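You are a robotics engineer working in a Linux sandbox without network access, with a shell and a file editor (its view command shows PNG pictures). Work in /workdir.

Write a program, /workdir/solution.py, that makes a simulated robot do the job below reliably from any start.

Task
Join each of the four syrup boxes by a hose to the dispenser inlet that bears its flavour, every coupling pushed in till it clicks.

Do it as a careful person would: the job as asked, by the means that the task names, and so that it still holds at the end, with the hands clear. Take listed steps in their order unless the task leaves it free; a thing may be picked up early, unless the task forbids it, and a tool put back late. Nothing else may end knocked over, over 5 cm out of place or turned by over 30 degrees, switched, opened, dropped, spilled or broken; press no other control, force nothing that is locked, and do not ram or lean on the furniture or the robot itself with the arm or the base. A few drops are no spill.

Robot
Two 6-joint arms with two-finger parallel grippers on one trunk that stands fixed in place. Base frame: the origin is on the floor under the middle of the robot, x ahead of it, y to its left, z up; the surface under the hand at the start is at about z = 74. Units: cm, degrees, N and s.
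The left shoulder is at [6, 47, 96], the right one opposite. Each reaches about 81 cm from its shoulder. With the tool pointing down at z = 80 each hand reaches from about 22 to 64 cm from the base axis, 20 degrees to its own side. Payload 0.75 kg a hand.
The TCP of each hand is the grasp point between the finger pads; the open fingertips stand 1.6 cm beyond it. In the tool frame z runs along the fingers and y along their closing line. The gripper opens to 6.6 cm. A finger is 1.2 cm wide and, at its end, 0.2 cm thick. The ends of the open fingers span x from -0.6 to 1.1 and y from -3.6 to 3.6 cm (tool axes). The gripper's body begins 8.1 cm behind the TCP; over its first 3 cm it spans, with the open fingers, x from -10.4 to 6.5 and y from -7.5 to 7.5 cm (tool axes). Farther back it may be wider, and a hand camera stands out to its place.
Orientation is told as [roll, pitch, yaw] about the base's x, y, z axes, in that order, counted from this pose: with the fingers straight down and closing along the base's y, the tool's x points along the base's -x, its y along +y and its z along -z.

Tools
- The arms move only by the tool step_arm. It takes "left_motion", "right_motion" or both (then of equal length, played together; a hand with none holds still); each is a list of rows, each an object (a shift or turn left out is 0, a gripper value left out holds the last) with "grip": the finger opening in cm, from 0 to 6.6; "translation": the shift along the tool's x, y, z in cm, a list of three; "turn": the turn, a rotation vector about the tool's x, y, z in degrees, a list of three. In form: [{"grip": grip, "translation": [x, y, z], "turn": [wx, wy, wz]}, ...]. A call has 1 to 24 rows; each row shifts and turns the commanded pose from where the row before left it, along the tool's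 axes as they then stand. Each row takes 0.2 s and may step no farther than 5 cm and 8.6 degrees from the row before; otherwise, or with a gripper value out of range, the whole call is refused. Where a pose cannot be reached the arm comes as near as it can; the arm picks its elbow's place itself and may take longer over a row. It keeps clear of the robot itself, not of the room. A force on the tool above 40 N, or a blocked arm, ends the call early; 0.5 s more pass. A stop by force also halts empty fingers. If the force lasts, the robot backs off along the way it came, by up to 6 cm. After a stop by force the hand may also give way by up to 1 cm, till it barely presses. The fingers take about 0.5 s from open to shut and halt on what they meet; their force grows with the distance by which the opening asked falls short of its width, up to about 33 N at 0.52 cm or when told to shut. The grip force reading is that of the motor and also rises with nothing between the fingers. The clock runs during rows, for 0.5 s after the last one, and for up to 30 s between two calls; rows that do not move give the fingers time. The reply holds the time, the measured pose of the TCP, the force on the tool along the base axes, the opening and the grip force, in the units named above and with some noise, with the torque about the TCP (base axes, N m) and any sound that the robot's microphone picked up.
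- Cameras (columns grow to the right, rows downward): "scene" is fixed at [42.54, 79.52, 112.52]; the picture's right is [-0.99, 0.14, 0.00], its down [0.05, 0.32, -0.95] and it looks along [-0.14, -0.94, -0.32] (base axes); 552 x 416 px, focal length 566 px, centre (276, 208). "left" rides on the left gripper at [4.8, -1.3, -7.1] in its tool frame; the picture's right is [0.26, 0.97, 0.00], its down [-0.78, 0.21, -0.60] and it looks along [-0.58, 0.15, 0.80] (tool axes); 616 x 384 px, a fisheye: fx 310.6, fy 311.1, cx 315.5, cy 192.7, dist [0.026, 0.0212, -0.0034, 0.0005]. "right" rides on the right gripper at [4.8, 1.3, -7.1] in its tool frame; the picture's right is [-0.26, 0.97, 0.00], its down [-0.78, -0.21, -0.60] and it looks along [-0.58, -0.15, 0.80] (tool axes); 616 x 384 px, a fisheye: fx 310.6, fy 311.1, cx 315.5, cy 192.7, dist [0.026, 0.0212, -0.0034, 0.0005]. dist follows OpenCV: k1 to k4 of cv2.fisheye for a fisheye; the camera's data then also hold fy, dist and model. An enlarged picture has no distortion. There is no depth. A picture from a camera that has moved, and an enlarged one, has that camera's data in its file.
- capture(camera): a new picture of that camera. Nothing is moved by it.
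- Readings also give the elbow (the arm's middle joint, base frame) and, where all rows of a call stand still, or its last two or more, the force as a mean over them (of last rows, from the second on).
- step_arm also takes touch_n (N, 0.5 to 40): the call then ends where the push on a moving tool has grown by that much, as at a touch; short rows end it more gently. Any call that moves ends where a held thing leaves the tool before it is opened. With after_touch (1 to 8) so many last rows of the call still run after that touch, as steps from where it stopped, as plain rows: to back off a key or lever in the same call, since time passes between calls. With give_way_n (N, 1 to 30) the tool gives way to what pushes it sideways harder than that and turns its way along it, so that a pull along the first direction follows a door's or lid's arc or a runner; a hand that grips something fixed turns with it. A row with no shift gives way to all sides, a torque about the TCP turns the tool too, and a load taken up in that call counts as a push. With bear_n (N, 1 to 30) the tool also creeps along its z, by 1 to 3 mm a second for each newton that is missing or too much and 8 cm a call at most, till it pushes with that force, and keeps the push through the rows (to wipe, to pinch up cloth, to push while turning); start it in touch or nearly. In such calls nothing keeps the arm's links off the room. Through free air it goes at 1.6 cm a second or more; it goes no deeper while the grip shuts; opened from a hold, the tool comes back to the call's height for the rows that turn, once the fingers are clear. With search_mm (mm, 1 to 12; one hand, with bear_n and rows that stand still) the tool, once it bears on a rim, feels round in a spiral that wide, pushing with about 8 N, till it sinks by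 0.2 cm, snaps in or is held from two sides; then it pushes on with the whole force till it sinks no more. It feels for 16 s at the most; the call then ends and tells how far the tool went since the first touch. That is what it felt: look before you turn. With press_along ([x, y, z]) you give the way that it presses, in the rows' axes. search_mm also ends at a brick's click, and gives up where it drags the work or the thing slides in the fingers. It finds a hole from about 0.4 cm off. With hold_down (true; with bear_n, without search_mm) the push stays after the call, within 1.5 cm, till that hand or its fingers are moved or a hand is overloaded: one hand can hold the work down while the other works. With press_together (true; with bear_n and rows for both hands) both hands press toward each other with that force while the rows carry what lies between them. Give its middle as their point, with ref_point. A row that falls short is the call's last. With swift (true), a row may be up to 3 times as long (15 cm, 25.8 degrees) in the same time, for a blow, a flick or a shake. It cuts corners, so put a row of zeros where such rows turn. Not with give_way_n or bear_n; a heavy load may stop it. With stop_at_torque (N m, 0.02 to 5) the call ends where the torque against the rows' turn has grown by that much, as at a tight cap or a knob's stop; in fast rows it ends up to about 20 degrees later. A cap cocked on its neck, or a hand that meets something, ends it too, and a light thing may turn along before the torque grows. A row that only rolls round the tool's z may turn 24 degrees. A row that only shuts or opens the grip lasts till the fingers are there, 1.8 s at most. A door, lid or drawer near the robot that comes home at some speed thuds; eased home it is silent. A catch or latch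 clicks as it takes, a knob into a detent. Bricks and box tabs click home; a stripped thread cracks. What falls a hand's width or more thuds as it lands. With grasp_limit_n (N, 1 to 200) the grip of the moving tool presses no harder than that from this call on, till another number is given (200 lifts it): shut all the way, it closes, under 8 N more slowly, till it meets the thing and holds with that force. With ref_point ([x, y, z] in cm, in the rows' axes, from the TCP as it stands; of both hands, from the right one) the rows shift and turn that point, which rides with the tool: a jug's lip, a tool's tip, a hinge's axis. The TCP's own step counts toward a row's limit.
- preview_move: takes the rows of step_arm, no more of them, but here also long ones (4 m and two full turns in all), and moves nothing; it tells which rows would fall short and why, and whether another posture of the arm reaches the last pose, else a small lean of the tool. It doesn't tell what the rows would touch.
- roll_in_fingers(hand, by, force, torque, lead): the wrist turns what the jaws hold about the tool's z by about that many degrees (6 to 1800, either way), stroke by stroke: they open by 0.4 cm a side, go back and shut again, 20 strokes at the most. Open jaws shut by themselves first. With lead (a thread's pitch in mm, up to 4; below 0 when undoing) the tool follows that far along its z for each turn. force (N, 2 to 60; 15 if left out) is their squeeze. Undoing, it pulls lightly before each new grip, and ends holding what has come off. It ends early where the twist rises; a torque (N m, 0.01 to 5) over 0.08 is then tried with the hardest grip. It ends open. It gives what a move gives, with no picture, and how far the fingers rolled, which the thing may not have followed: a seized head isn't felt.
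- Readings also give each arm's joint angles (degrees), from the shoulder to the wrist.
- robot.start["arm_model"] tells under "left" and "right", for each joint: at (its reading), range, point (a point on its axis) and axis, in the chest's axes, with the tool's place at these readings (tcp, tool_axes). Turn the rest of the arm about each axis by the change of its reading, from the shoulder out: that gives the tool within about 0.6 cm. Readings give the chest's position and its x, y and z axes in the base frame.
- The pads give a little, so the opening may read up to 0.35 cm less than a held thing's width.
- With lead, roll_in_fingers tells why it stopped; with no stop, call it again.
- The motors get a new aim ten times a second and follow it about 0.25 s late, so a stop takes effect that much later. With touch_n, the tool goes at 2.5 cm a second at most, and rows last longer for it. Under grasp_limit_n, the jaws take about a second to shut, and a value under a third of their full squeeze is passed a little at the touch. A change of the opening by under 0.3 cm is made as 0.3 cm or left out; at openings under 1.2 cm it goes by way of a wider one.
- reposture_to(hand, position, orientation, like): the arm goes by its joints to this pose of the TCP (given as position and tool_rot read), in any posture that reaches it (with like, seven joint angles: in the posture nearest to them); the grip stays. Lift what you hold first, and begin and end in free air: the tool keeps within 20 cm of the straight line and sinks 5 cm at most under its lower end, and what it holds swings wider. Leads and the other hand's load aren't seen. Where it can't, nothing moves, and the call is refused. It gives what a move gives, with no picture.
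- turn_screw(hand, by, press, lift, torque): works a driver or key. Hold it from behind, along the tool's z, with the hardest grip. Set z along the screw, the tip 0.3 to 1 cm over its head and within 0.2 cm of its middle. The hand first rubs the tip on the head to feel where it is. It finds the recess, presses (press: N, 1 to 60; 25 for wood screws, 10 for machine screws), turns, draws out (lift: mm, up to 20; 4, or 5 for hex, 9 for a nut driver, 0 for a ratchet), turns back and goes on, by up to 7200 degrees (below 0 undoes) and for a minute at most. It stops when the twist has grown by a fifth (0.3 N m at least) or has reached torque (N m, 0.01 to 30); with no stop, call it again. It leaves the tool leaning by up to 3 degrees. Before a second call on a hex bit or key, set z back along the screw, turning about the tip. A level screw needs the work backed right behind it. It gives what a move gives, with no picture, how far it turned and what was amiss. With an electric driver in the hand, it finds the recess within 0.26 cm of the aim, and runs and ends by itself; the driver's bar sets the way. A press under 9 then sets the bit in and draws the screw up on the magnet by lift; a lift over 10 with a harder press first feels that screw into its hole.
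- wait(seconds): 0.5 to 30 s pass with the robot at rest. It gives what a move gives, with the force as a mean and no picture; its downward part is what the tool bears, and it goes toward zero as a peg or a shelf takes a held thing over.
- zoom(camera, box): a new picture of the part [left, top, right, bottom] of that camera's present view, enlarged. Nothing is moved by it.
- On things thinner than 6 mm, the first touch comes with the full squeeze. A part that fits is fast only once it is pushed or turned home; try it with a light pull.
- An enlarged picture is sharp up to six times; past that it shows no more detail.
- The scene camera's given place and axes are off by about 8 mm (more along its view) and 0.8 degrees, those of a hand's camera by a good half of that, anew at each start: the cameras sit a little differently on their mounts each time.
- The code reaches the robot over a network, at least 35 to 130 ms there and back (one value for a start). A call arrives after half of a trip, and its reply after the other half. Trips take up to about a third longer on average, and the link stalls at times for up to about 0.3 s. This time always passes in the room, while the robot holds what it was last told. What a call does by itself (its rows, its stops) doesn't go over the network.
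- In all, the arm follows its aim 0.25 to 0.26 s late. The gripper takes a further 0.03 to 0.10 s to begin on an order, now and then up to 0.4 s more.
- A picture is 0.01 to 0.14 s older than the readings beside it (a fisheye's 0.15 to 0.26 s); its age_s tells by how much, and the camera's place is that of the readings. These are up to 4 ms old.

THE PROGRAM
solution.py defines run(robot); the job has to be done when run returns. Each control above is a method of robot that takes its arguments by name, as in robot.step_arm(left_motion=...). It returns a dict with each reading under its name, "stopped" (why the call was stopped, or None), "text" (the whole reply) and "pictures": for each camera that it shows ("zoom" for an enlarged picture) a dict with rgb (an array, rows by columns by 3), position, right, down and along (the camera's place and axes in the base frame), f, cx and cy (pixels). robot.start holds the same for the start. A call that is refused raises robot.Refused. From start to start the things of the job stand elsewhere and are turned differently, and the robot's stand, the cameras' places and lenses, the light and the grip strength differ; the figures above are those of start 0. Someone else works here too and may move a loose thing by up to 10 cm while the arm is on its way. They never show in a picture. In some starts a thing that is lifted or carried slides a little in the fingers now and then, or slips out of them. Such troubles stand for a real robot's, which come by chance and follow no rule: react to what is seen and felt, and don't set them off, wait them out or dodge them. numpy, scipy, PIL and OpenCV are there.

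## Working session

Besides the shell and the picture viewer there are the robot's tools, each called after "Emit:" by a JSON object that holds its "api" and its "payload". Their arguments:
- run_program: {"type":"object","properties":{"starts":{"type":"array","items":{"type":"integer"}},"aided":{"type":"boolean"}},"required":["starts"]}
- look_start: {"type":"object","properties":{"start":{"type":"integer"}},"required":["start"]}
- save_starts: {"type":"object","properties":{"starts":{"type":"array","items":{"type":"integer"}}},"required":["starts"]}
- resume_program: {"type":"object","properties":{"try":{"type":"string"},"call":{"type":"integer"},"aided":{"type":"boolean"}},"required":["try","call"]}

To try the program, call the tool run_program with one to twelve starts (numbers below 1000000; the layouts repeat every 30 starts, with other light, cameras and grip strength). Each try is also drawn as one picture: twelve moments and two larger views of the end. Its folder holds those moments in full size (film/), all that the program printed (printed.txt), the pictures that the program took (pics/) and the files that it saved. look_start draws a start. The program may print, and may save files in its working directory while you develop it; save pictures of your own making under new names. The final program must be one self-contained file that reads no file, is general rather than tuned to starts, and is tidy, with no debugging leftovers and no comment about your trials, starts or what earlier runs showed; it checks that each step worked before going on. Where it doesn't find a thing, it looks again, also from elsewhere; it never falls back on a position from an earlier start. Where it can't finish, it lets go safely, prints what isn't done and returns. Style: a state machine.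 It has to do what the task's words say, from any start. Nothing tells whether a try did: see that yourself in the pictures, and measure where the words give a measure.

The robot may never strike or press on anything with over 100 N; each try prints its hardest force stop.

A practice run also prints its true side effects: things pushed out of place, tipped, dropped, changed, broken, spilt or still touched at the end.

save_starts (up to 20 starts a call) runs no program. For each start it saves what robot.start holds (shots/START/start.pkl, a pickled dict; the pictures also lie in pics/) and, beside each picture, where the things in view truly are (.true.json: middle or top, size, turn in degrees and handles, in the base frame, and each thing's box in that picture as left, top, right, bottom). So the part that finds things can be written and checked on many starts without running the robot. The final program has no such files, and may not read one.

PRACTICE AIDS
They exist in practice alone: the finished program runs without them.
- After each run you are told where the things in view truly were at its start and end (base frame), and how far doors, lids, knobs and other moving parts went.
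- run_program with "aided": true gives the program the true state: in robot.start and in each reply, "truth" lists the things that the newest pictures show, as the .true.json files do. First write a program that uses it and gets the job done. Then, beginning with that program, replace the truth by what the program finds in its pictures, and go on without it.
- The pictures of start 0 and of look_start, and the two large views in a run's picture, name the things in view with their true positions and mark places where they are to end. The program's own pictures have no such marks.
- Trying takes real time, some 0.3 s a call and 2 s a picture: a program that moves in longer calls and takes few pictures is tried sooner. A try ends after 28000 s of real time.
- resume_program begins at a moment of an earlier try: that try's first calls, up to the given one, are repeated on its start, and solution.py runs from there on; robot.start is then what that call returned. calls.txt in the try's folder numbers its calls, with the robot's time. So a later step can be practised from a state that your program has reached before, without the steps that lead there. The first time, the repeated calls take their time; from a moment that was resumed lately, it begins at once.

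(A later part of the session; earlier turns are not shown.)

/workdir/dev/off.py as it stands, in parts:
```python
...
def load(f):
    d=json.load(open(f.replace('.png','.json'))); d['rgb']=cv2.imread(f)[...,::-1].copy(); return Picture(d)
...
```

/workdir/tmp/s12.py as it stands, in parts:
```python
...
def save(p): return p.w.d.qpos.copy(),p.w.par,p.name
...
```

Emit:
{"api": "run_program", "payload": {"starts": [110,111,112,113,114,115,116,117,118,119]}}

```text
start 110: the program ran to its end; ended at 1200 s after 943 calls; force stops 0; side effects: none; picture: runs/063_start110/film.png
truly, at the start (base frame, cm): syrup hose middle [29.5, 35.6, 75.0]; hose coupling middle [28.2, 20.6, 74.9], turned 3.0 degrees; hose coupling middle [32.0, 19.2, 75.0], turned -33.0 degrees; syrup hose middle [31.6, 34.0, 74.7]; hose coupling middle [38.7, 20.2, 74.9], turned 39.0 degrees; hose coupling middle [42.3, 22.0, 74.9], turned 31.0 degrees; syrup hose middle [33.2, -26.1, 74.5]; hose coupling middle [29.3, -10.5, 74.9], turned -178.0 degrees; hose coupling middle [35.7, -10.2, 74.9], turned -179.0 degrees; syrup hose middle [44.8, -22.0, 74.5]; hose coupling middle [41.1, -6.3, 74.9], turned -179.0 degrees; hose coupling middle [47.5, -6.1, 74.9], turned -180.0 degrees; drip mat middle [38.5, 4.7, 74.2], turned -82.0 degrees; grape syrup box middle [61.5, 25.0, 79.7], turned -93.0 degrees; lemon syrup box middle [61.7, 42.0, 79.7], turned -75.0 degrees; mint syrup box middle [62.9, -15.0, 79.7], turned -90.0 degrees
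truly, at the end (base frame, cm): syrup hose middle [36.3, 13.8, 76.3]; hose coupling middle [48.5, 25.6, 78.2], turned -93.0 degrees; hose coupling middle [49.9, 2.6, 78.2], turned 89.0 degrees; syrup hose middle [38.4, 22.3, 76.6]; hose coupling middle [49.8, 7.5, 78.2], turned -84.0 degrees; hose coupling middle [49.3, 38.7, 78.2], turned 106.0 degrees; syrup hose middle [36.9, -0.7, 77.0]; hose coupling middle [49.9, -14.9, 78.2], turned 85.0 degrees; hose coupling middle [49.9, 12.5, 78.2], turned 89.0 degrees; syrup hose middle [34.8, -14.3, 76.9]; hose coupling middle [49.9, -2.5, 78.2], turned -89.0 degrees; lemon syrup box middle [61.8, 42.0, 79.7], turned -75.0 degrees; peach syrup box middle [61.4, -31.4, 79.7], turned -104.0 degrees; grape syrup box middle [61.5, 25.0, 79.7], turned -93.0 degrees

start 111: the program ran to its end; ended at 2115 s after 1592 calls; force stops 0; side effects: none; picture: runs/063_start111/film.png
truly, at the start (base frame, cm): syrup hose middle [33.4, 19.6, 74.5]; hose coupling middle [27.0, 4.8, 74.9], turned 167.0 degrees; hose coupling middle [33.3, 3.5, 74.9], turned 165.0 degrees; syrup hose middle [44.0, 20.4, 74.5]; hose coupling middle [39.3, 5.0, 74.9], turned 173.0 degrees; hose coupling middle [45.6, 4.3, 74.9], turned 171.0 degrees; syrup hose middle [35.7, -39.9, 74.7]; hose coupling middle [28.5, -26.2, 74.9], turned 16.0 degrees; hose coupling middle [30.4, -24.7, 74.9], turned -24.0 degrees; syrup hose middle [41.6, -36.4, 74.7]; hose coupling middle [38.5, -20.5, 74.9], turned 0.0 degrees; hose coupling middle [44.8, -20.7, 74.9], turned -1.0 degrees; drip mat middle [40.8, -6.8, 74.2], turned -91.0 degrees; mint syrup box middle [61.6, -23.8, 79.7], turned -90.0 degrees; peach syrup box middle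 [60.3, -41.3, 79.7], turned -106.0 degrees; syrup dispenser middle [62.9, -5.0, 89.0], turned -90.0 degrees
truly, at the end (base frame, cm): syrup hose middle [36.9, 3.8, 76.1]; hose coupling middle [49.8, 14.7, 78.2], turned 93.0 degrees; hose coupling middle [49.9, -7.4, 78.2], turned -94.0 degrees; syrup hose middle [36.7, 13.0, 77.4]; hose coupling middle [49.9, 28.5, 78.2], turned 98.0 degrees; hose coupling middle [49.9, -2.4, 78.2], turned -91.0 degrees; syrup hose middle [36.4, -10.0, 77.0]; hose coupling middle [48.6, -23.8, 78.2], turned -45.0 degrees; hose coupling middle [49.9, 2.5, 78.2], turned 90.0 degrees; syrup hose middle [36.2, -25.9, 77.5]; hose coupling middle [48.0, -41.2, 78.2], turned -97.0 degrees; hose coupling middle [49.9, -12.5, 78.2], turned 89.0 degrees; peach syrup box middle [60.9, -43.3, 79.7], turned -99.0 degrees; lemon syrup box middle [62.9, 28.5, 79.7], turned -90.0 degrees; mint syrup box middle [61.6, -23.8, 79.7], turned -90.0 degrees

start 112: the program ran to its end; ended at 1190 s after 935 calls; force stops 0; side effects: none; picture: runs/063_start112/film.png
truly, at the start (base frame, cm): syrup hose middle [40.3, 31.7, 74.5]; hose coupling middle [32.7, 17.4, 74.9], turned 162.0 degrees; hose coupling middle [38.8, 15.6, 74.9], turned 160.0 degrees; syrup hose middle [50.8, 29.9, 74.5]; hose coupling middle [45.5, 14.7, 74.9], turned 171.0 degrees; hose coupling middle [51.9, 13.8, 74.9], turned 169.0 degrees; syrup hose middle [44.3, -35.4, 74.7]; hose coupling middle [40.6, -19.7, 74.9], turned 2.0 degrees; hose coupling middle [46.9, -19.5, 74.9], turned 2.0 degrees; syrup hose middle [46.9, -27.1, 74.5]; hose coupling middle [44.0, -11.2, 74.9], turned 177.0 degrees; hose coupling middle [50.4, -11.4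, 74.9], turned 178.0 degrees; drip mat middle [45.2, -0.9, 74.2], turned -84.0 degrees; mint syrup box middle [65.9, -19.6, 79.7], turned -92.0 degrees; peach syrup box middle [67.9, -33.5, 79.7], turned -90.0 degrees; syrup dispenser middle [67.9, 0.0, 89.0], turned -90.0 degrees
truly, at the end (base frame, cm): syrup hose middle [41.8, 8.8, 76.5]; hose coupling middle [54.9, 20.0, 78.2], turned -92.0 degrees; hose coupling middle [54.9, -2.4, 78.2], turned -94.0 degrees; syrup hose middle [43.9, 17.3, 76.9]; hose coupling middle [54.9, 2.5, 78.2], turned 87.0 degrees; hose coupling middle [54.2, 33.1, 78.2], turned 99.0 degrees; syrup hose middle [40.4, -20.5, 76.4]; hose coupling middle [54.9, -7.5, 78.2], turned 90.0 degrees; hose coupling middle [54.9, -33.5, 78.2], turned -87.0 degrees; syrup hose middle [40.1, -4.4, 76.7]; hose coupling middle [52.9, -19.2, 78.2], turned 83.0 degrees; hose coupling middle [54.9, 7.5, 78.1], turned 90.0 degrees

start 113: the program ran to its end; ended at 1244 s after 955 calls; force stops 0; side effects: none; picture: runs/063_start113/film.png
truly, at the start (base frame, cm): syrup hose middle [35.4, 34.8, 74.5]; hose coupling middle [33.8, 18.8, 74.9], turned -176.0 degrees; hose coupling middle [40.2, 19.4, 74.9], turned -178.0 degrees; syrup hose middle [50.6, 35.3, 74.5]; hose coupling middle [44.8, 20.3, 74.9], turned 169.0 degrees; hose coupling middle [51.1, 19.2, 74.9], turned 167.0 degrees; syrup hose middle [37.2, -23.0, 74.8]; hose coupling middle [30.4, -8.5, 74.9], turned 8.0 degrees; hose coupling middle [37.7, -6.5, 75.0], turned -108.0 degrees; syrup hose middle [39.1, -20.0, 74.8]; hose coupling middle [43.7, -4.7, 74.9], turned -26.0 degrees; hose coupling middle [48.7, -7.1, 74.9], turned -25.0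 degrees; drip mat middle [42.7, 6.2, 74.2], turned -87.0 degrees; grape syrup box middle [67.9, 25.0, 79.7], turned -90.0 degrees; syrup dispenser middle [67.9, 5.0, 89.0], turned -90.0 degrees; lemon syrup box middle [67.6, 38.0, 79.7], turned -91.0 degrees
truly, at the end (base frame, cm): syrup hose middle [41.7, 13.8, 76.8]; hose coupling middle [55.0, 24.9, 78.2], turned 92.0 degrees; hose coupling middle [54.8, 2.5, 78.2], turned 90.0 degrees; syrup hose middle [42.0, 23.1, 77.3]; hose coupling middle [54.9, 38.1, 78.2], turned -106.0 degrees; hose coupling middle [54.8, 7.5, 78.2], turned 88.0 degrees; syrup hose middle [43.0, -1.2, 76.1]; hose coupling middle [54.8, -14.9, 78.2], turned -90.0 degrees; hose coupling middle [54.8, 12.4, 78.2], turned -86.0 degrees; syrup hose middle [39.7, -14.7, 77.3]; hose coupling middle [51.6, -28.1, 78.2], turned -86.0 degrees; hose coupling middle [55.0, -2.5, 78.2], turned -88.0 degrees

start 114: the program ran to its end; ended at 1869 s after 1453 calls; force stops 0; side effects: none; picture: runs/063_start114/film.png
truly, at the start (base frame, cm): syrup hose middle [27.3, 22.9, 74.5]; hose coupling middle [27.9, 6.7, 74.9], turned -167.0 degrees; hose coupling middle [34.1, 8.2, 74.9], turned -168.0 degrees; syrup hose middle [46.0, 20.7, 74.5]; hose coupling middle [41.3, 5.3, 74.9], turned 173.0 degrees; hose coupling middle [47.6, 4.7, 74.9], turned 171.0 degrees; syrup hose middle [34.4, -33.6, 74.5]; hose coupling middle [28.9, -18.4, 74.9], turned -172.0 degrees; hose coupling middle [35.2, -17.4, 74.9], turned -174.0 degrees; syrup hose middle [44.3, -31.3, 74.5]; hose coupling middle [41.0, -15.5, 74.9], turned 180.0 degrees; hose coupling middle [47.4, -15.5, 74.9], turned 179.0 degrees; mint syrup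 box middle [62.3, -23.8, 79.7], turned -91.0 degrees; drip mat middle [38.3, -6.1, 74.2], turned -87.0 degrees; peach syrup box middle [61.6, -40.8, 79.7], turned -98.0 degrees; syrup dispenser middle [62.9, -5.0, 89.0], turned -90.0 degrees
truly, at the end (base frame, cm): syrup hose middle [37.0, 3.7, 76.1]; hose coupling middle [49.9, 15.0, 78.2], turned -125.0 degrees; hose coupling middle [49.9, -7.5, 78.2], turned 92.0 degrees; syrup hose middle [37.0, 12.9, 77.4]; hose coupling middle [49.8, 28.4, 78.2], turned 93.0 degrees; hose coupling middle [49.8, -2.5, 78.2], turned 106.0 degrees; syrup hose middle [37.0, -10.3, 76.8]; hose coupling middle [49.2, -23.5, 78.2], turned -90.0 degrees; hose coupling middle [49.9, 2.4, 78.2], turned 89.0 degrees; syrup hose middle [35.8, -25.2, 77.4]; hose coupling middle [48.7, -39.0, 78.2], turned -94.0 degrees; hose coupling middle [49.9, -12.5, 78.2], turned -88.0 degrees; peach syrup box middle [61.6, -40.8, 79.7], turned -98.0 degrees; lemon syrup box middle [62.9, 28.5, 79.7], turned -90.0 degrees

start 115: the program ran to its end; ended at 1097 s after 788 calls; force stops 0; side effects: none; picture: runs/063_start115/film.png
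truly, at the start (base frame, cm): syrup hose middle [35.0, 37.2, 74.5]; hose coupling middle [33.1, 21.2, 74.9], turned -177.0 degrees; hose coupling middle [39.5, 21.7, 74.9], turned -179.0 degrees; syrup hose middle [47.6, 38.4, 74.5]; hose coupling middle [46.9, 22.3, 74.9], turned -172.0 degrees; hose coupling middle [53.2, 23.3, 74.9], turned -174.0 degrees; syrup hose middle [32.2, -21.8, 74.5]; hose coupling middle [32.8, -5.7, 74.9], turned 161.0 degrees; hose coupling middle [39.1, -7.2, 74.9], turned 163.0 degrees; syrup hose middle [45.5, -14.8, 74.5]; hose coupling middle [43.3, 1.2, 74.9], turned 176.0 degrees; hose coupling middle [49.7, 0.8, 74.9], turned 174.0 degrees; drip mat middle [45.3, 11.1, 74.2], turned -84.0 degrees; grape syrup box middle [67.9, 30.0, 79.7], turned -90.0 degrees; lemon syrup box middle [64.6, 46.2, 79.7], turned -79.0 degrees; syrup dispenser middle [67.9, 10.0, 89.0], turned -90.0 degrees
truly, at the end (base frame, cm): syrup hose middle [41.8, 18.5, 76.3]; hose coupling middle [54.9, 29.9, 78.2], turned 99.0 degrees; hose coupling middle [54.9, 7.6, 78.2], turned 90.0 degrees; syrup hose middle [40.6, 26.7, 77.5]; hose coupling middle [51.8, 43.7, 78.2], turned -176.0 degrees; hose coupling middle [54.9, 12.5, 78.1], turned 96.0 degrees; syrup hose middle [41.9, 5.2, 77.7]; hose coupling middle [54.7, -9.5, 78.2], turned 84.0 degrees; hose coupling middle [55.0, 17.5, 78.2], turned 89.0 degrees; syrup hose middle [40.2, -10.4, 76.1]; hose coupling middle [54.9, 2.5, 78.2], turned -89.0 degrees; hose coupling middle [54.3, -24.1, 78.2], turned 85.0 degrees; lemon syrup box middle [64.6, 46.2, 79.7], turned -79.0 degrees

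start 116: the program ran to its end; ended at 827 s after 635 calls; force stops 0; side effects: none; picture: runs/063_start116/film.png
truly, at the start (base frame, cm): syrup hose middle [30.4, 38.8, 74.5]; hose coupling middle [29.2, 22.8, 74.9], turned -174.0 degrees; hose coupling middle [35.6, 23.6, 74.9], turned -176.0 degrees; syrup hose middle [41.1, 41.0, 74.5]; hose coupling middle [39.8, 24.9, 74.9], turned -175.0 degrees; hose coupling middle [46.1, 25.7, 74.9], turned -177.0 degrees; syrup hose middle [33.7, -20.1, 74.5]; hose coupling middle [28.0, -5.0, 74.9], turned -171.0 degrees; hose coupling middle [34.3, -3.9, 74.9], turned -173.0 degrees; syrup hose middle [45.5, -21.2, 74.5]; hose coupling middle [39.2, -6.6, 74.9], turned -164.0 degrees; hose coupling middle [45.3, -4.8, 74.9], turned -165.0 degrees; drip mat middle [37.4, 9.2, 74.2], turned -95.0 degrees; grape syrup box middle [61.9, 28.7, 79.7], turned -89.0 degrees; lemon syrup box middle [62.9, 43.1, 79.7], turned -89.0 degrees; mint syrup box middle [62.9, -10.0, 79.7], turned -90.0 degrees
truly, at the end (base frame, cm): syrup hose middle [35.7, 15.9, 78.9]; hose coupling middle [49.0, 28.3, 78.2], turned -91.0 degrees; hose coupling middle [49.8, 7.5, 78.2], turned 88.0 degrees; syrup hose middle [36.1, 27.8, 76.2]; hose coupling middle [49.9, 12.5, 78.2], turned 84.0 degrees; hose coupling middle [49.9, 42.9, 78.2], turned -89.0 degrees; syrup hose middle [36.9, 4.5, 77.0]; hose coupling middle [49.9, -10.0, 78.2], turned -84.0 degrees; hose coupling middle [49.9, 17.5, 78.1], turned 88.0 degrees; syrup hose middle [34.9, -9.8, 77.6]; hose coupling middle [46.9, -23.5, 78.2], turned 90.0 degrees; hose coupling middle [49.9, 2.4, 78.2], turned 91.0 degrees; lemon syrup box middle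 [62.9, 43.1, 79.7], turned -89.0 degrees; grape syrup box middle [62.0, 28.6, 79.7], turned -89.0 degrees; peach syrup box middle [59.9, -23.1, 79.7], turned -88.0 degrees; drip mat middle [37.2, 8.7, 74.2], turned -95.0 degrees

start 117: the program ran to its end; ended at 1129 s after 906 calls; force stops 0; side effects: none; picture: runs/063_start117/film.png
truly, at the start (base frame, cm): syrup hose middle [37.4, 38.1, 74.7]; hose coupling middle [28.0, 24.6, 74.9], turned 154.0 degrees; hose coupling middle [34.0, 22.7, 74.9], turned -34.0 degrees; syrup hose middle [45.3, 40.3, 74.7]; hose coupling middle [38.9, 25.7, 74.9], turned -10.0 degrees; hose coupling middle [45.1, 23.9, 74.9], turned -10.0 degrees; syrup hose middle [34.2, -18.7, 74.5]; hose coupling middle [29.0, -3.5, 74.9], turned -173.0 degrees; hose coupling middle [34.8, -2.6, 74.9], turned -175.0 degrees; syrup hose middle [46.8, -18.9, 74.5]; hose coupling middle [41.8, -3.5, 74.9], turned -171.0 degrees; hose coupling middle [48.0, -2.9, 74.9], turned 4.0 degrees; grape syrup box middle [61.5, 30.3, 79.7], turned -87.0 degrees; lemon syrup box middle [60.6, 44.0, 79.7], turned -89.0 degrees; drip mat middle [38.7, 9.6, 74.2], turned -97.0 degrees; mint syrup box middle [62.5, -10.9, 79.7], turned -90.0 degrees
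truly, at the end (base frame, cm): syrup hose middle [36.1, 18.1, 76.4]; hose coupling middle [48.5, 29.7, 78.2], turned -94.0 degrees; hose coupling middle [49.8, 7.6, 78.2], turned 90.0 degrees; syrup hose middle [35.0, 27.5, 76.7]; hose coupling middle [47.5, 43.7, 78.2], turned -84.0 degrees; hose coupling middle [49.9, 12.5, 78.2], turned -96.0 degrees; syrup hose middle [35.8, 3.3, 75.9]; hose coupling middle [49.8, 17.5, 78.2], turned -84.0 degrees; hose coupling middle [49.9, -10.9, 78.2], turned 73.0 degrees; syrup hose middle [35.4, -10.5, 76.2]; hose coupling middle [49.9, 2.5, 78.2], turned 90.0 degrees; hose coupling middle [49.9, -23.6, 78.2], turned 70.0 degrees; lemon syrup box middle [60.6, 44.0, 79.7], turned -89.0 degrees; grape syrup box middle [61.5, 30.3, 79.7], turned -87.0 degrees; drip mat middle [38.6, 10.0, 74.2], turned -96.0 degrees

start 118: the program ran to its end; ended at 921 s after 690 calls; force stops 0; side effects: none; picture: runs/063_start118/film.png
truly, at the start (base frame, cm): syrup hose middle [28.0, 32.4, 74.5]; hose coupling middle [30.0, 16.4, 74.9], turned -162.0 degrees; hose coupling middle [36.0, 18.4, 74.9], turned -164.0 degrees; syrup hose middle [43.6, 28.5, 74.5]; hose coupling middle [41.0, 12.5, 74.9], turned -179.0 degrees; hose coupling middle [47.4, 12.8, 74.9], turned 179.0 degrees; syrup hose middle [28.9, -29.2, 74.5]; hose coupling middle [29.2, -13.1, 74.9], turned 167.0 degrees; hose coupling middle [35.5, -14.5, 74.9], turned 165.0 degrees; syrup hose middle [43.5, -30.6, 74.5]; hose coupling middle [40.6, -14.7, 74.9], turned 178.0 degrees; hose coupling middle [47.0, -14.8, 74.9], turned 177.0 degrees; drip mat middle [38.6, -0.1, 74.2], turned -96.0 degrees; grape syrup box middle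 [62.6, 18.9, 79.7], turned -90.0 degrees; lemon syrup box middle [61.5, 36.0, 79.7], turned -79.0 degrees; syrup dispenser middle [62.9, 0.0, 89.0], turned -90.0 degrees
truly, at the end (base frame, cm): syrup hose middle [36.4, 7.9, 76.4]; hose coupling middle [49.5, 18.8, 78.2], turned -141.0 degrees; hose coupling middle [49.9, -2.4, 78.2], turned 90.0 degrees; syrup hose middle [38.8, 17.3, 76.9]; hose coupling middle [49.8, 2.5, 78.2], turned 87.0 degrees; hose coupling middle [48.7, 33.4, 78.2], turned 103.0 degrees; syrup hose middle [36.9, -5.6, 77.0]; hose coupling middle [50.0, -20.0, 78.2], turned 87.0 degrees; hose coupling middle [49.9, 7.5, 78.2], turned 88.0 degrees; syrup hose middle [35.1, -19.6, 76.5]; hose coupling middle [50.0, -7.5, 78.2], turned 89.0 degrees; hose coupling middle [49.6, -32.1, 78.2], turned -86.0 degrees; lemon syrup box middle [61.5, 36.1, 79.7], turned -79.0 degrees; peach syrup box middle [62.6, -33.2, 79.7], turned -95.0 degrees

start 119: the program ran to its end; ended at 1256 s after 969 calls; force stops 0; side effects: none; picture: runs/063_start119/film.png
truly, at the start (base frame, cm): syrup hose middle [27.2, 24.4, 74.5]; hose coupling middle [27.3, 8.3, 74.9], turned -168.0 degrees; hose coupling middle [33.6, 9.6, 74.9], turned -170.0 degrees; syrup hose middle [45.9, 24.1, 74.5]; hose coupling middle [39.9, 9.6, 74.9], turned 157.0 degrees; hose coupling middle [46.0, 7.7, 74.9], turned 162.0 degrees; syrup hose middle [29.9, -35.5, 74.5]; hose coupling middle [26.0, -19.9, 74.9], turned -178.0 degrees; hose coupling middle [32.4, -19.6, 74.9], turned -180.0 degrees; syrup hose middle [42.6, -31.7, 74.5]; hose coupling middle [40.7, -15.7, 74.9], turned 175.0 degrees; hose coupling middle [47.1, -16.2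, 74.9], turned 173.0 degrees; drip mat middle [39.6, -5.2, 74.2], turned -95.0 degrees; grape syrup box middle [62.9, 15.0, 79.7], turned -90.0 degrees; syrup dispenser middle [62.9, -5.0, 89.0], turned -90.0 degrees; lemon syrup box middle [61.0, 32.0, 79.7], turned -73.0 degrees
truly, at the end (base frame, cm): syrup hose middle [36.9, 3.9, 76.0]; hose coupling middle [49.8, 14.9, 78.2], turned -91.0 degrees; hose coupling middle [49.9, -7.5, 78.2], turned -95.0 degrees; syrup hose middle [36.0, 12.2, 77.9]; hose coupling middle [48.6, 28.3, 78.1], turned -98.0 degrees; hose coupling middle [49.9, -2.5, 78.2], turned -91.0 degrees; syrup hose middle [36.0, -10.5, 77.2]; hose coupling middle [49.3, -24.7, 78.2], turned 88.0 degrees; hose coupling middle [49.9, 2.5, 78.2], turned 89.0 degrees; syrup hose middle [35.4, -24.3, 77.3]; hose coupling middle [47.4, -37.4, 78.2], turned -89.0 degrees; hose coupling middle [49.9, -12.5, 78.2], turned 90.0 degrees; peach syrup box middle [60.4, -37.6, 79.7], turned -91.0 degrees; lemon syrup box middle [61.0, 32.0, 79.7], turned -73.0 degrees; mint syrup box middle [62.2, -24.8, 79.7], turned -90.0 degrees
```

```bash
cd /workdir; cmp solution.py dev/final_063.py && echo same; ls runs | tail -15; ls runs/063_start110; for d in runs/063*; do echo $d; grep -i -E -c "left the tool|thud|slip" $d/calls.txt; grep -i -E "left the tool|thud|slip" $d/calls.txt | head -5; done
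```

```text
same
060_start109
062_start109
062_start63
062_start70
062_start80
063_start110
063_start111
063_start112
063_start113
063_start114
063_start115
063_start116
063_start117
063_start118
063_start119
calls.txt
film
film.png
pics
printed.txt
solution.py
runs/063_start110
0
runs/063_start111
0
runs/063_start112
0
runs/063_start113
0
runs/063_start114
0
runs/063_start115
0
runs/063_start116
0
runs/063_start117
0
runs/063_start118
0
runs/063_start119
0
```

View /workdir/runs/063_start110/film.png

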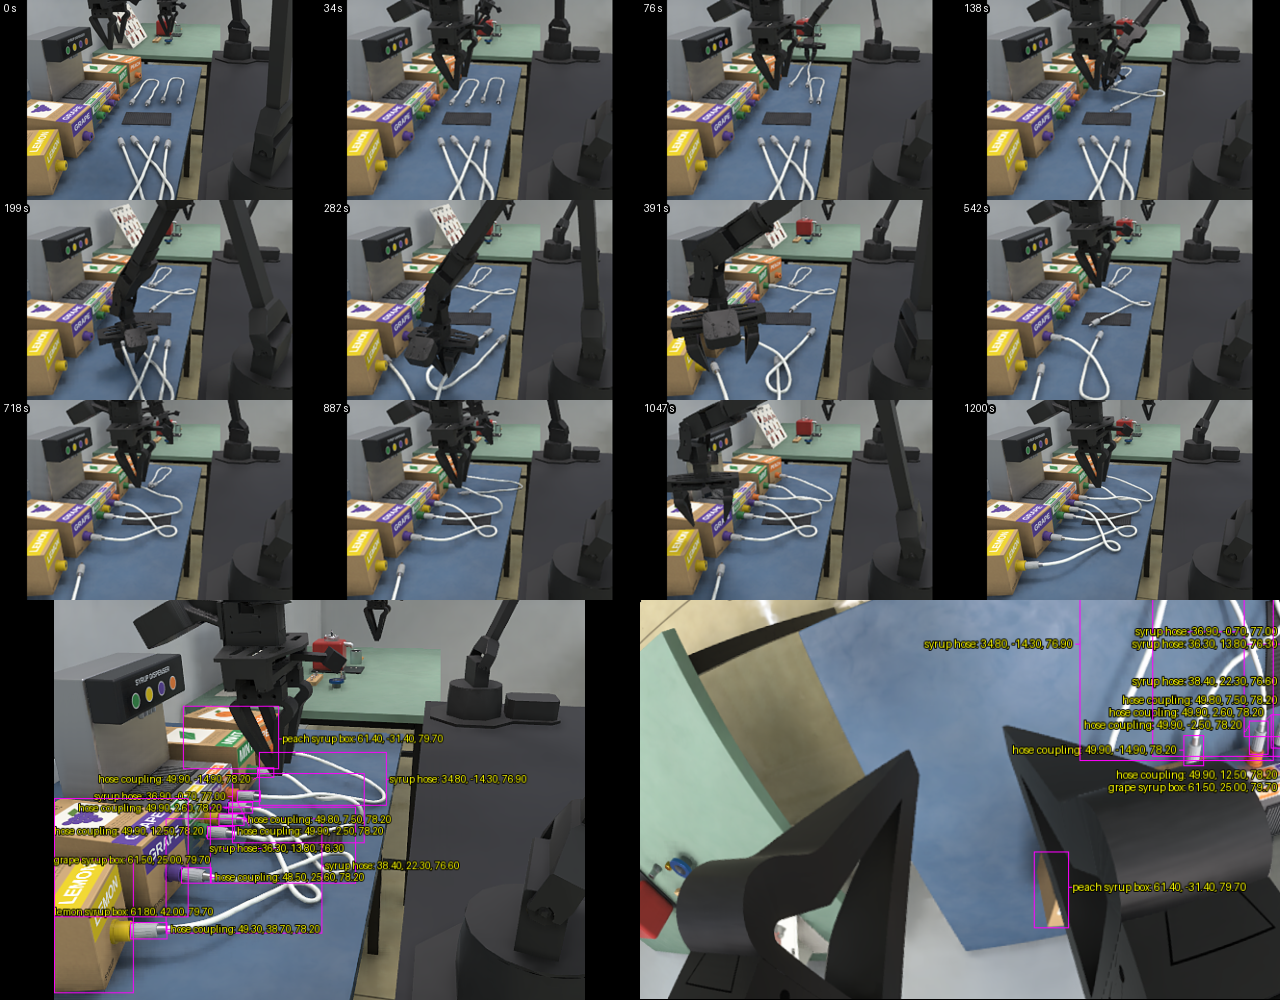

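```bash
cd /workdir; cat runs/063_start110/printed.txt; ls runs/063_start110/pics | wc -l; ls runs/063_start110/pics | grep png | tail -30; ls runs/063_start110/film; head -5 runs/063_start110/calls.txt; grep -i -c click runs/063*/calls.txt; wc -l runs/063*/printed.txt
```

```text
484
909_zoom.png
910_zoom.png
913_left.png
914_zoom.png
921_zoom.png
923_zoom.png
925_zoom.png
927_zoom.png
932_zoom.png
943_left.png
945_left.png
947_left.png
949_left.png
951_left.png
953_left.png
955_left.png
956_zoom.png
958_left.png
959_zoom.png
971_left.png
972_zoom.png
973_zoom.png
975_left.png
976_zoom.png
982_zoom.png
984_zoom.png
986_zoom.png
988_zoom.png
990_zoom.png
994_zoom.png
00_0s.png
01_34s.png
02_76s.png
03_138s.png
04_199s.png
05_282s.png
06_391s.png
07_542s.png
08_718s.png
09_887s.png
10_1047s.png
11_1200s.png
1 3.4 s step_arm
2 5.2 s step_arm
3 5.2 s capture
4 5.7 s capture
5 7.2 s step_arm
runs/063_start110/calls.txt:0
runs/063_start111/calls.txt:0
runs/063_start112/calls.txt:0
runs/063_start113/calls.txt:0
runs/063_start114/calls.txt:0
runs/063_start115/calls.txt:0
runs/063_start116/calls.txt:0
runs/063_start117/calls.txt:0
runs/063_start118/calls.txt:0
runs/063_start119/calls.txt:0
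0 runs/063_start110/printed.txt
0 runs/063_start111/printed.txt
0 runs/063_start112/printed.txt
0 runs/063_start113/printed.txt
0 runs/063_start114/printed.txt
0 runs/063_start115/printed.txt
0 runs/063_start116/printed.txt
0 runs/063_start117/printed.txt
0 runs/063_start118/printed.txt
0 runs/063_start119/printed.txt
0 total
```

```bash
cd /workdir; python3 - <<'E'
import glob,json,os,re
fs=sorted(glob.glob('runs/063_start110/pics/*.png'),key=lambda f:int(os.path.basename(f).split('_')[0]))
calls={int(l.split()[0]):l.split()[1] for l in open('runs/063_start110/calls.txt')}
for f in fs:
    n=int(os.path.basename(f).split('_')[0])
    j=json.load(open(f[:-4]+'.json'))
    p=j.get('position')
    if p and p[1]<-15 and float(calls.get(n,0))>100: print(os.path.basename(f),calls.get(n),[round(x,1) for x in p],[round(x,2) for x in j['along']])
print(os.path.basename(fs[-1]))
E
```

```text
086_right.png 112.9 [31.0, -15.6, 108.7] [0.1, 0.01, -0.99]
088_right.png 113.1 [31.4, -15.3, 108.2] [0.32, -0.0, -0.95]
091_right.png 116.4 [31.5, -15.3, 108.2] [0.55, -0.0, -0.84]
093_right.png 118.4 [31.5, -15.3, 108.3] [0.73, 0.0, -0.68]
095_right.png 120.3 [31.5, -15.3, 108.4] [0.88, -0.0, -0.48]
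098_right.png 124.4 [29.3, -19.5, 97.7] [0.16, 0.58, -0.8]
100_right.png 132.2 [28.2, -22.1, 85.3] [0.15, 0.87, -0.47]
101_zoom.png 132.3 [28.2, -22.1, 85.3] [0.15, 0.87, -0.47]
104_right.png 136.0 [28.3, -20.9, 82.7] [0.09, 0.86, -0.49]
105_zoom.png 136.1 [28.2, -20.9, 82.6] [0.09, 0.86, -0.49]
616_right.png 797.5 [46.1, -34.8, 96.8] [0.14, 0.57, -0.81]
618_right.png 803.2 [40.0, -37.6, 84.0] [0.29, 0.86, -0.42]
619_zoom.png 803.3 [40.0, -37.6, 84.0] [0.29, 0.86, -0.42]
621_right.png 804.8 [40.7, -35.9, 82.4] [0.27, 0.87, -0.41]
622_zoom.png 806.3 [40.7, -35.9, 82.4] [0.27, 0.87, -0.41]
635_right.png 822.1 [39.5, -18.7, 93.5] [0.79, -0.35, -0.5]
636_zoom.png 823.1 [39.5, -18.7, 93.5] [0.79, -0.35, -0.5]
637_zoom.png 824.1 [39.5, -18.7, 93.5] [0.79, -0.35, -0.5]
640_right.png 827.0 [36.0, -23.5, 84.5] [0.76, -0.38, -0.52]
641_zoom.png 828.0 [36.0, -23.5, 84.5] [0.76, -0.38, -0.52]
647_zoom.png 835.4 [38.0, -25.0, 84.5] [0.78, -0.37, -0.51]
649_zoom.png 837.4 [39.1, -24.9, 85.2] [0.78, -0.37, -0.5]
651_zoom.png 839.3 [39.5, -25.1, 85.0] [0.78, -0.36, -0.51]
653_zoom.png 841.3 [40.0, -25.1, 84.7] [0.78, -0.37, -0.5]
658_zoom.png 846.2 [41.3, -25.5, 84.7] [0.78, -0.37, -0.51]
680_right.png 868.0 [16.2, -25.9, 97.0] [0.57, -0.19, -0.8]
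682_right.png 869.9 [22.4, -26.1, 89.3] [0.34, -0.18, -0.92]
684_right.png 871.9 [22.3, -26.0, 87.0] [0.34, -0.15, -0.93]
757_right.png 959.7 [31.0, -21.1, 96.8] [0.58, 0.08, -0.81]
759_right.png 962.9 [33.5, -19.8, 87.9] [0.58, 0.09, -0.81]
761_right.png 966.6 [33.7, -19.5, 85.9] [0.58, 0.05, -0.81]
811_right.png 1021.4 [32.9, -20.5, 97.0] [0.41, 0.41, -0.81]
813_right.png 1028.1 [32.4, -23.9, 84.9] [0.48, 0.71, -0.51]
814_zoom.png 1028.2 [32.4, -23.9, 84.9] [0.48, 0.71, -0.51]
816_right.png 1029.9 [31.9, -22.4, 83.4] [0.49, 0.69, -0.53]
817_zoom.png 1031.3 [31.9, -22.4, 83.4] [0.49, 0.69, -0.53]
994_zoom.png
```

```bash
cd /workdir; grep -n "class \|^def \|click" solution.py | head -150
```

```text
4:A hand then takes one coupling, leads it into its socket by sight and presses until the click is heard.
5:The state machine that strings this together is the class Job, at the end.
28:class Setback(Exception):
32:class Covered(Setback):
36:class SocketLost(Setback):
40:class OutOfReach(Setback):
46:def unit(v):
50:def turn(rotation_vector):
54:def turn_vector(matrix):
58:def turn_between(a, b):
65:def heading(angle):
69:def axes_along(axis):
76:def grid(*ranges):
80:class Pose(NamedTuple):
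101:class Line(NamedTuple):
119:def divided(start, goal, step):
129:def hand_axes(forward, tilt, roll=0.0):
137:class Picture:
191:def sample(image, pixels):
197:class Lathe:
246:class Fingers:
275:def edge_normals(picture, points, tangents):
281:def likely_lines(picture, shape, guess, shifts, axes, blur):
305:def nearest_edges(picture, pixels, normals, reach):
319:def refine(picture, shape, line, fixed_axis=False, covered=None):
347:def locate(picture, shape, guess, shifts, axes, blur=0.07, **options):
365:def shifts_in_view(picture, point, sideways, deep):
371:def axes_near(axis, yaws=(0,), pitches=(0,)):
382:def colour_likeness(picture, flavour):
388:def colour_spots(picture, flavour, pixels_per_cm, least):
398:def fit_socket(picture, flavour, middle, axis, yaws, deep):
416:class Arm:
436:        self.clicks = 0
444:        self.clicks += 'snap' in reply['text']
580:def join_views(pictures):
600:def disc(diameter):
604:class Map:
635:def front_direction(area, flavour, socket):
645:def front_spots(area):
652:def row_of_inlets(spots):
666:def find_sockets(areas):
692:def track_sockets(area, known):
722:class Hose(NamedTuple):
742:class Front(NamedTuple):
750:def path_through(fronts, index):
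759:class HoseMap(Map):
917:def lying(middle, axis):
921:def untraced(coupling):
926:def same_coupling(a, b):
933:def plugged_in(socket):
938:def middle_of_inlets(sockets):
942:def look_over(arm, middle, attempt, hint=None):
958:def socket_map(pictures):
965:class Survey:
1147:def best_for_each_end(hoses):
1152:class Hint(NamedTuple):
1161:def distance(a, b):
1168:def hand_points(opening):
1176:class Obstacles:
1204:class Grasp(NamedTuple):
1244:def all_grasps(**choices):
1259:def backed_off(pose, distance):
1263:def best_grasp(arm, survey, coupling, grasps, failures):
1283:def tilt_of(held):
1288:def plugging_pose(held, socket, gap, roll):
1295:def plugging_roll(arm, survey, key, socket, held, spare):
1309:def nominal_hold(tilt):
1314:def is_ready(taker, place):
1320:def resting_places(survey, taker, spare, before, anchor):
1356:def can_lay(arm, survey, pose):
1362:def can_take_again(survey, place):
1366:def best_laying(arm, survey, grasp, places):
1376:class Tug(NamedTuple):
1390:def holds_on(path, indices, arm, survey, failures):
1401:def is_passable(arm, survey, poses):
1409:def fetches(hose, arm, survey, places, anchor, failures):
1435:def hauls(hose, arm, survey, anchor, failures):
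1451:def parking_holds(hose, other, lever, arm, survey, failures):
1465:def parking_ways(start, hose, lifted, survey):
1481:def best_parking(hose, other, lifted, arm, survey, failures):
1498:def cheapest(plans):
1504:def hover(arm, goal, **options):
1510:def look_from_above(arm, survey, coupling, grasp):
1528:def see_coupling(arm, guess, roughly):
1543:def see_stretch(arm, guess, roughly):
1555:def approach(arm, survey, coupling, grasp):
1566:def descend(arm, goal, upward, lowest):
1579:def take(arm, coupling, grasp):
1598:def lift(arm, held, grasp):
1605:def pull(arm, tug):
1628:def check_grip(arm, grasp):
1634:def lay_down(arm, goal):
1640:def pivot(arm, goal):
1648:def let_go(arm):
1657:def see_held(arm, picture, held):
1671:def fingertip_view(arm, overview):
1675:def search_socket(arm, overview, flavour, guess):
1688:def find_socket(arm, held, flavour, guess, roll):
1702:class Plugging:
1783:        """Returns whether the coupling has clicked home; if not, it is out of the socket again."""
1784:        clicks = self.arm.clicks
1786:        if self.inside and self.arm.clicks == clicks:
1788:                if self.arm.clicks > clicks or self.tip()[1] > 0.7:
1790:        if self.arm.clicks > clicks:
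1800:            raise Setback('the coupling neither clicks nor comes out')
1820:class Plan(NamedTuple):
1829:class Job:
2169:        raise Setback('the coupling does not click')
2196:                print(f'Not done: no coupling has clicked into the {flavour} {kind}.')
2199:def run(robot):
```

```bash
cd /workdir; python3 - <<'E'
from PIL import Image
ims=[Image.open('runs/063_start110/pics/658_zoom.png'),Image.open('runs/063_start110/film/09_887s.png'),Image.open('runs/063_start110/film/10_1047s.png'),Image.open('runs/063_start110/film/11_1200s.png')]
print([i.size for i in ims])
W=Image.new('RGB',(1400,1000))
W.paste(ims[0].resize((700,500)),(0,0))
for k,i in enumerate(ims[1:],1):
    w,h=i.size
    c=i.crop((int(w*.25),int(h*.2),int(w*.75),int(h*.65))).resize((700,500),Image.LANCZOS)
    W.paste(c,((k%2)*700,(k//2)*500))
W.save('dev/check110.png')
E
```

```text
[(616, 616), (640, 400), (640, 400), (640, 400)]
```

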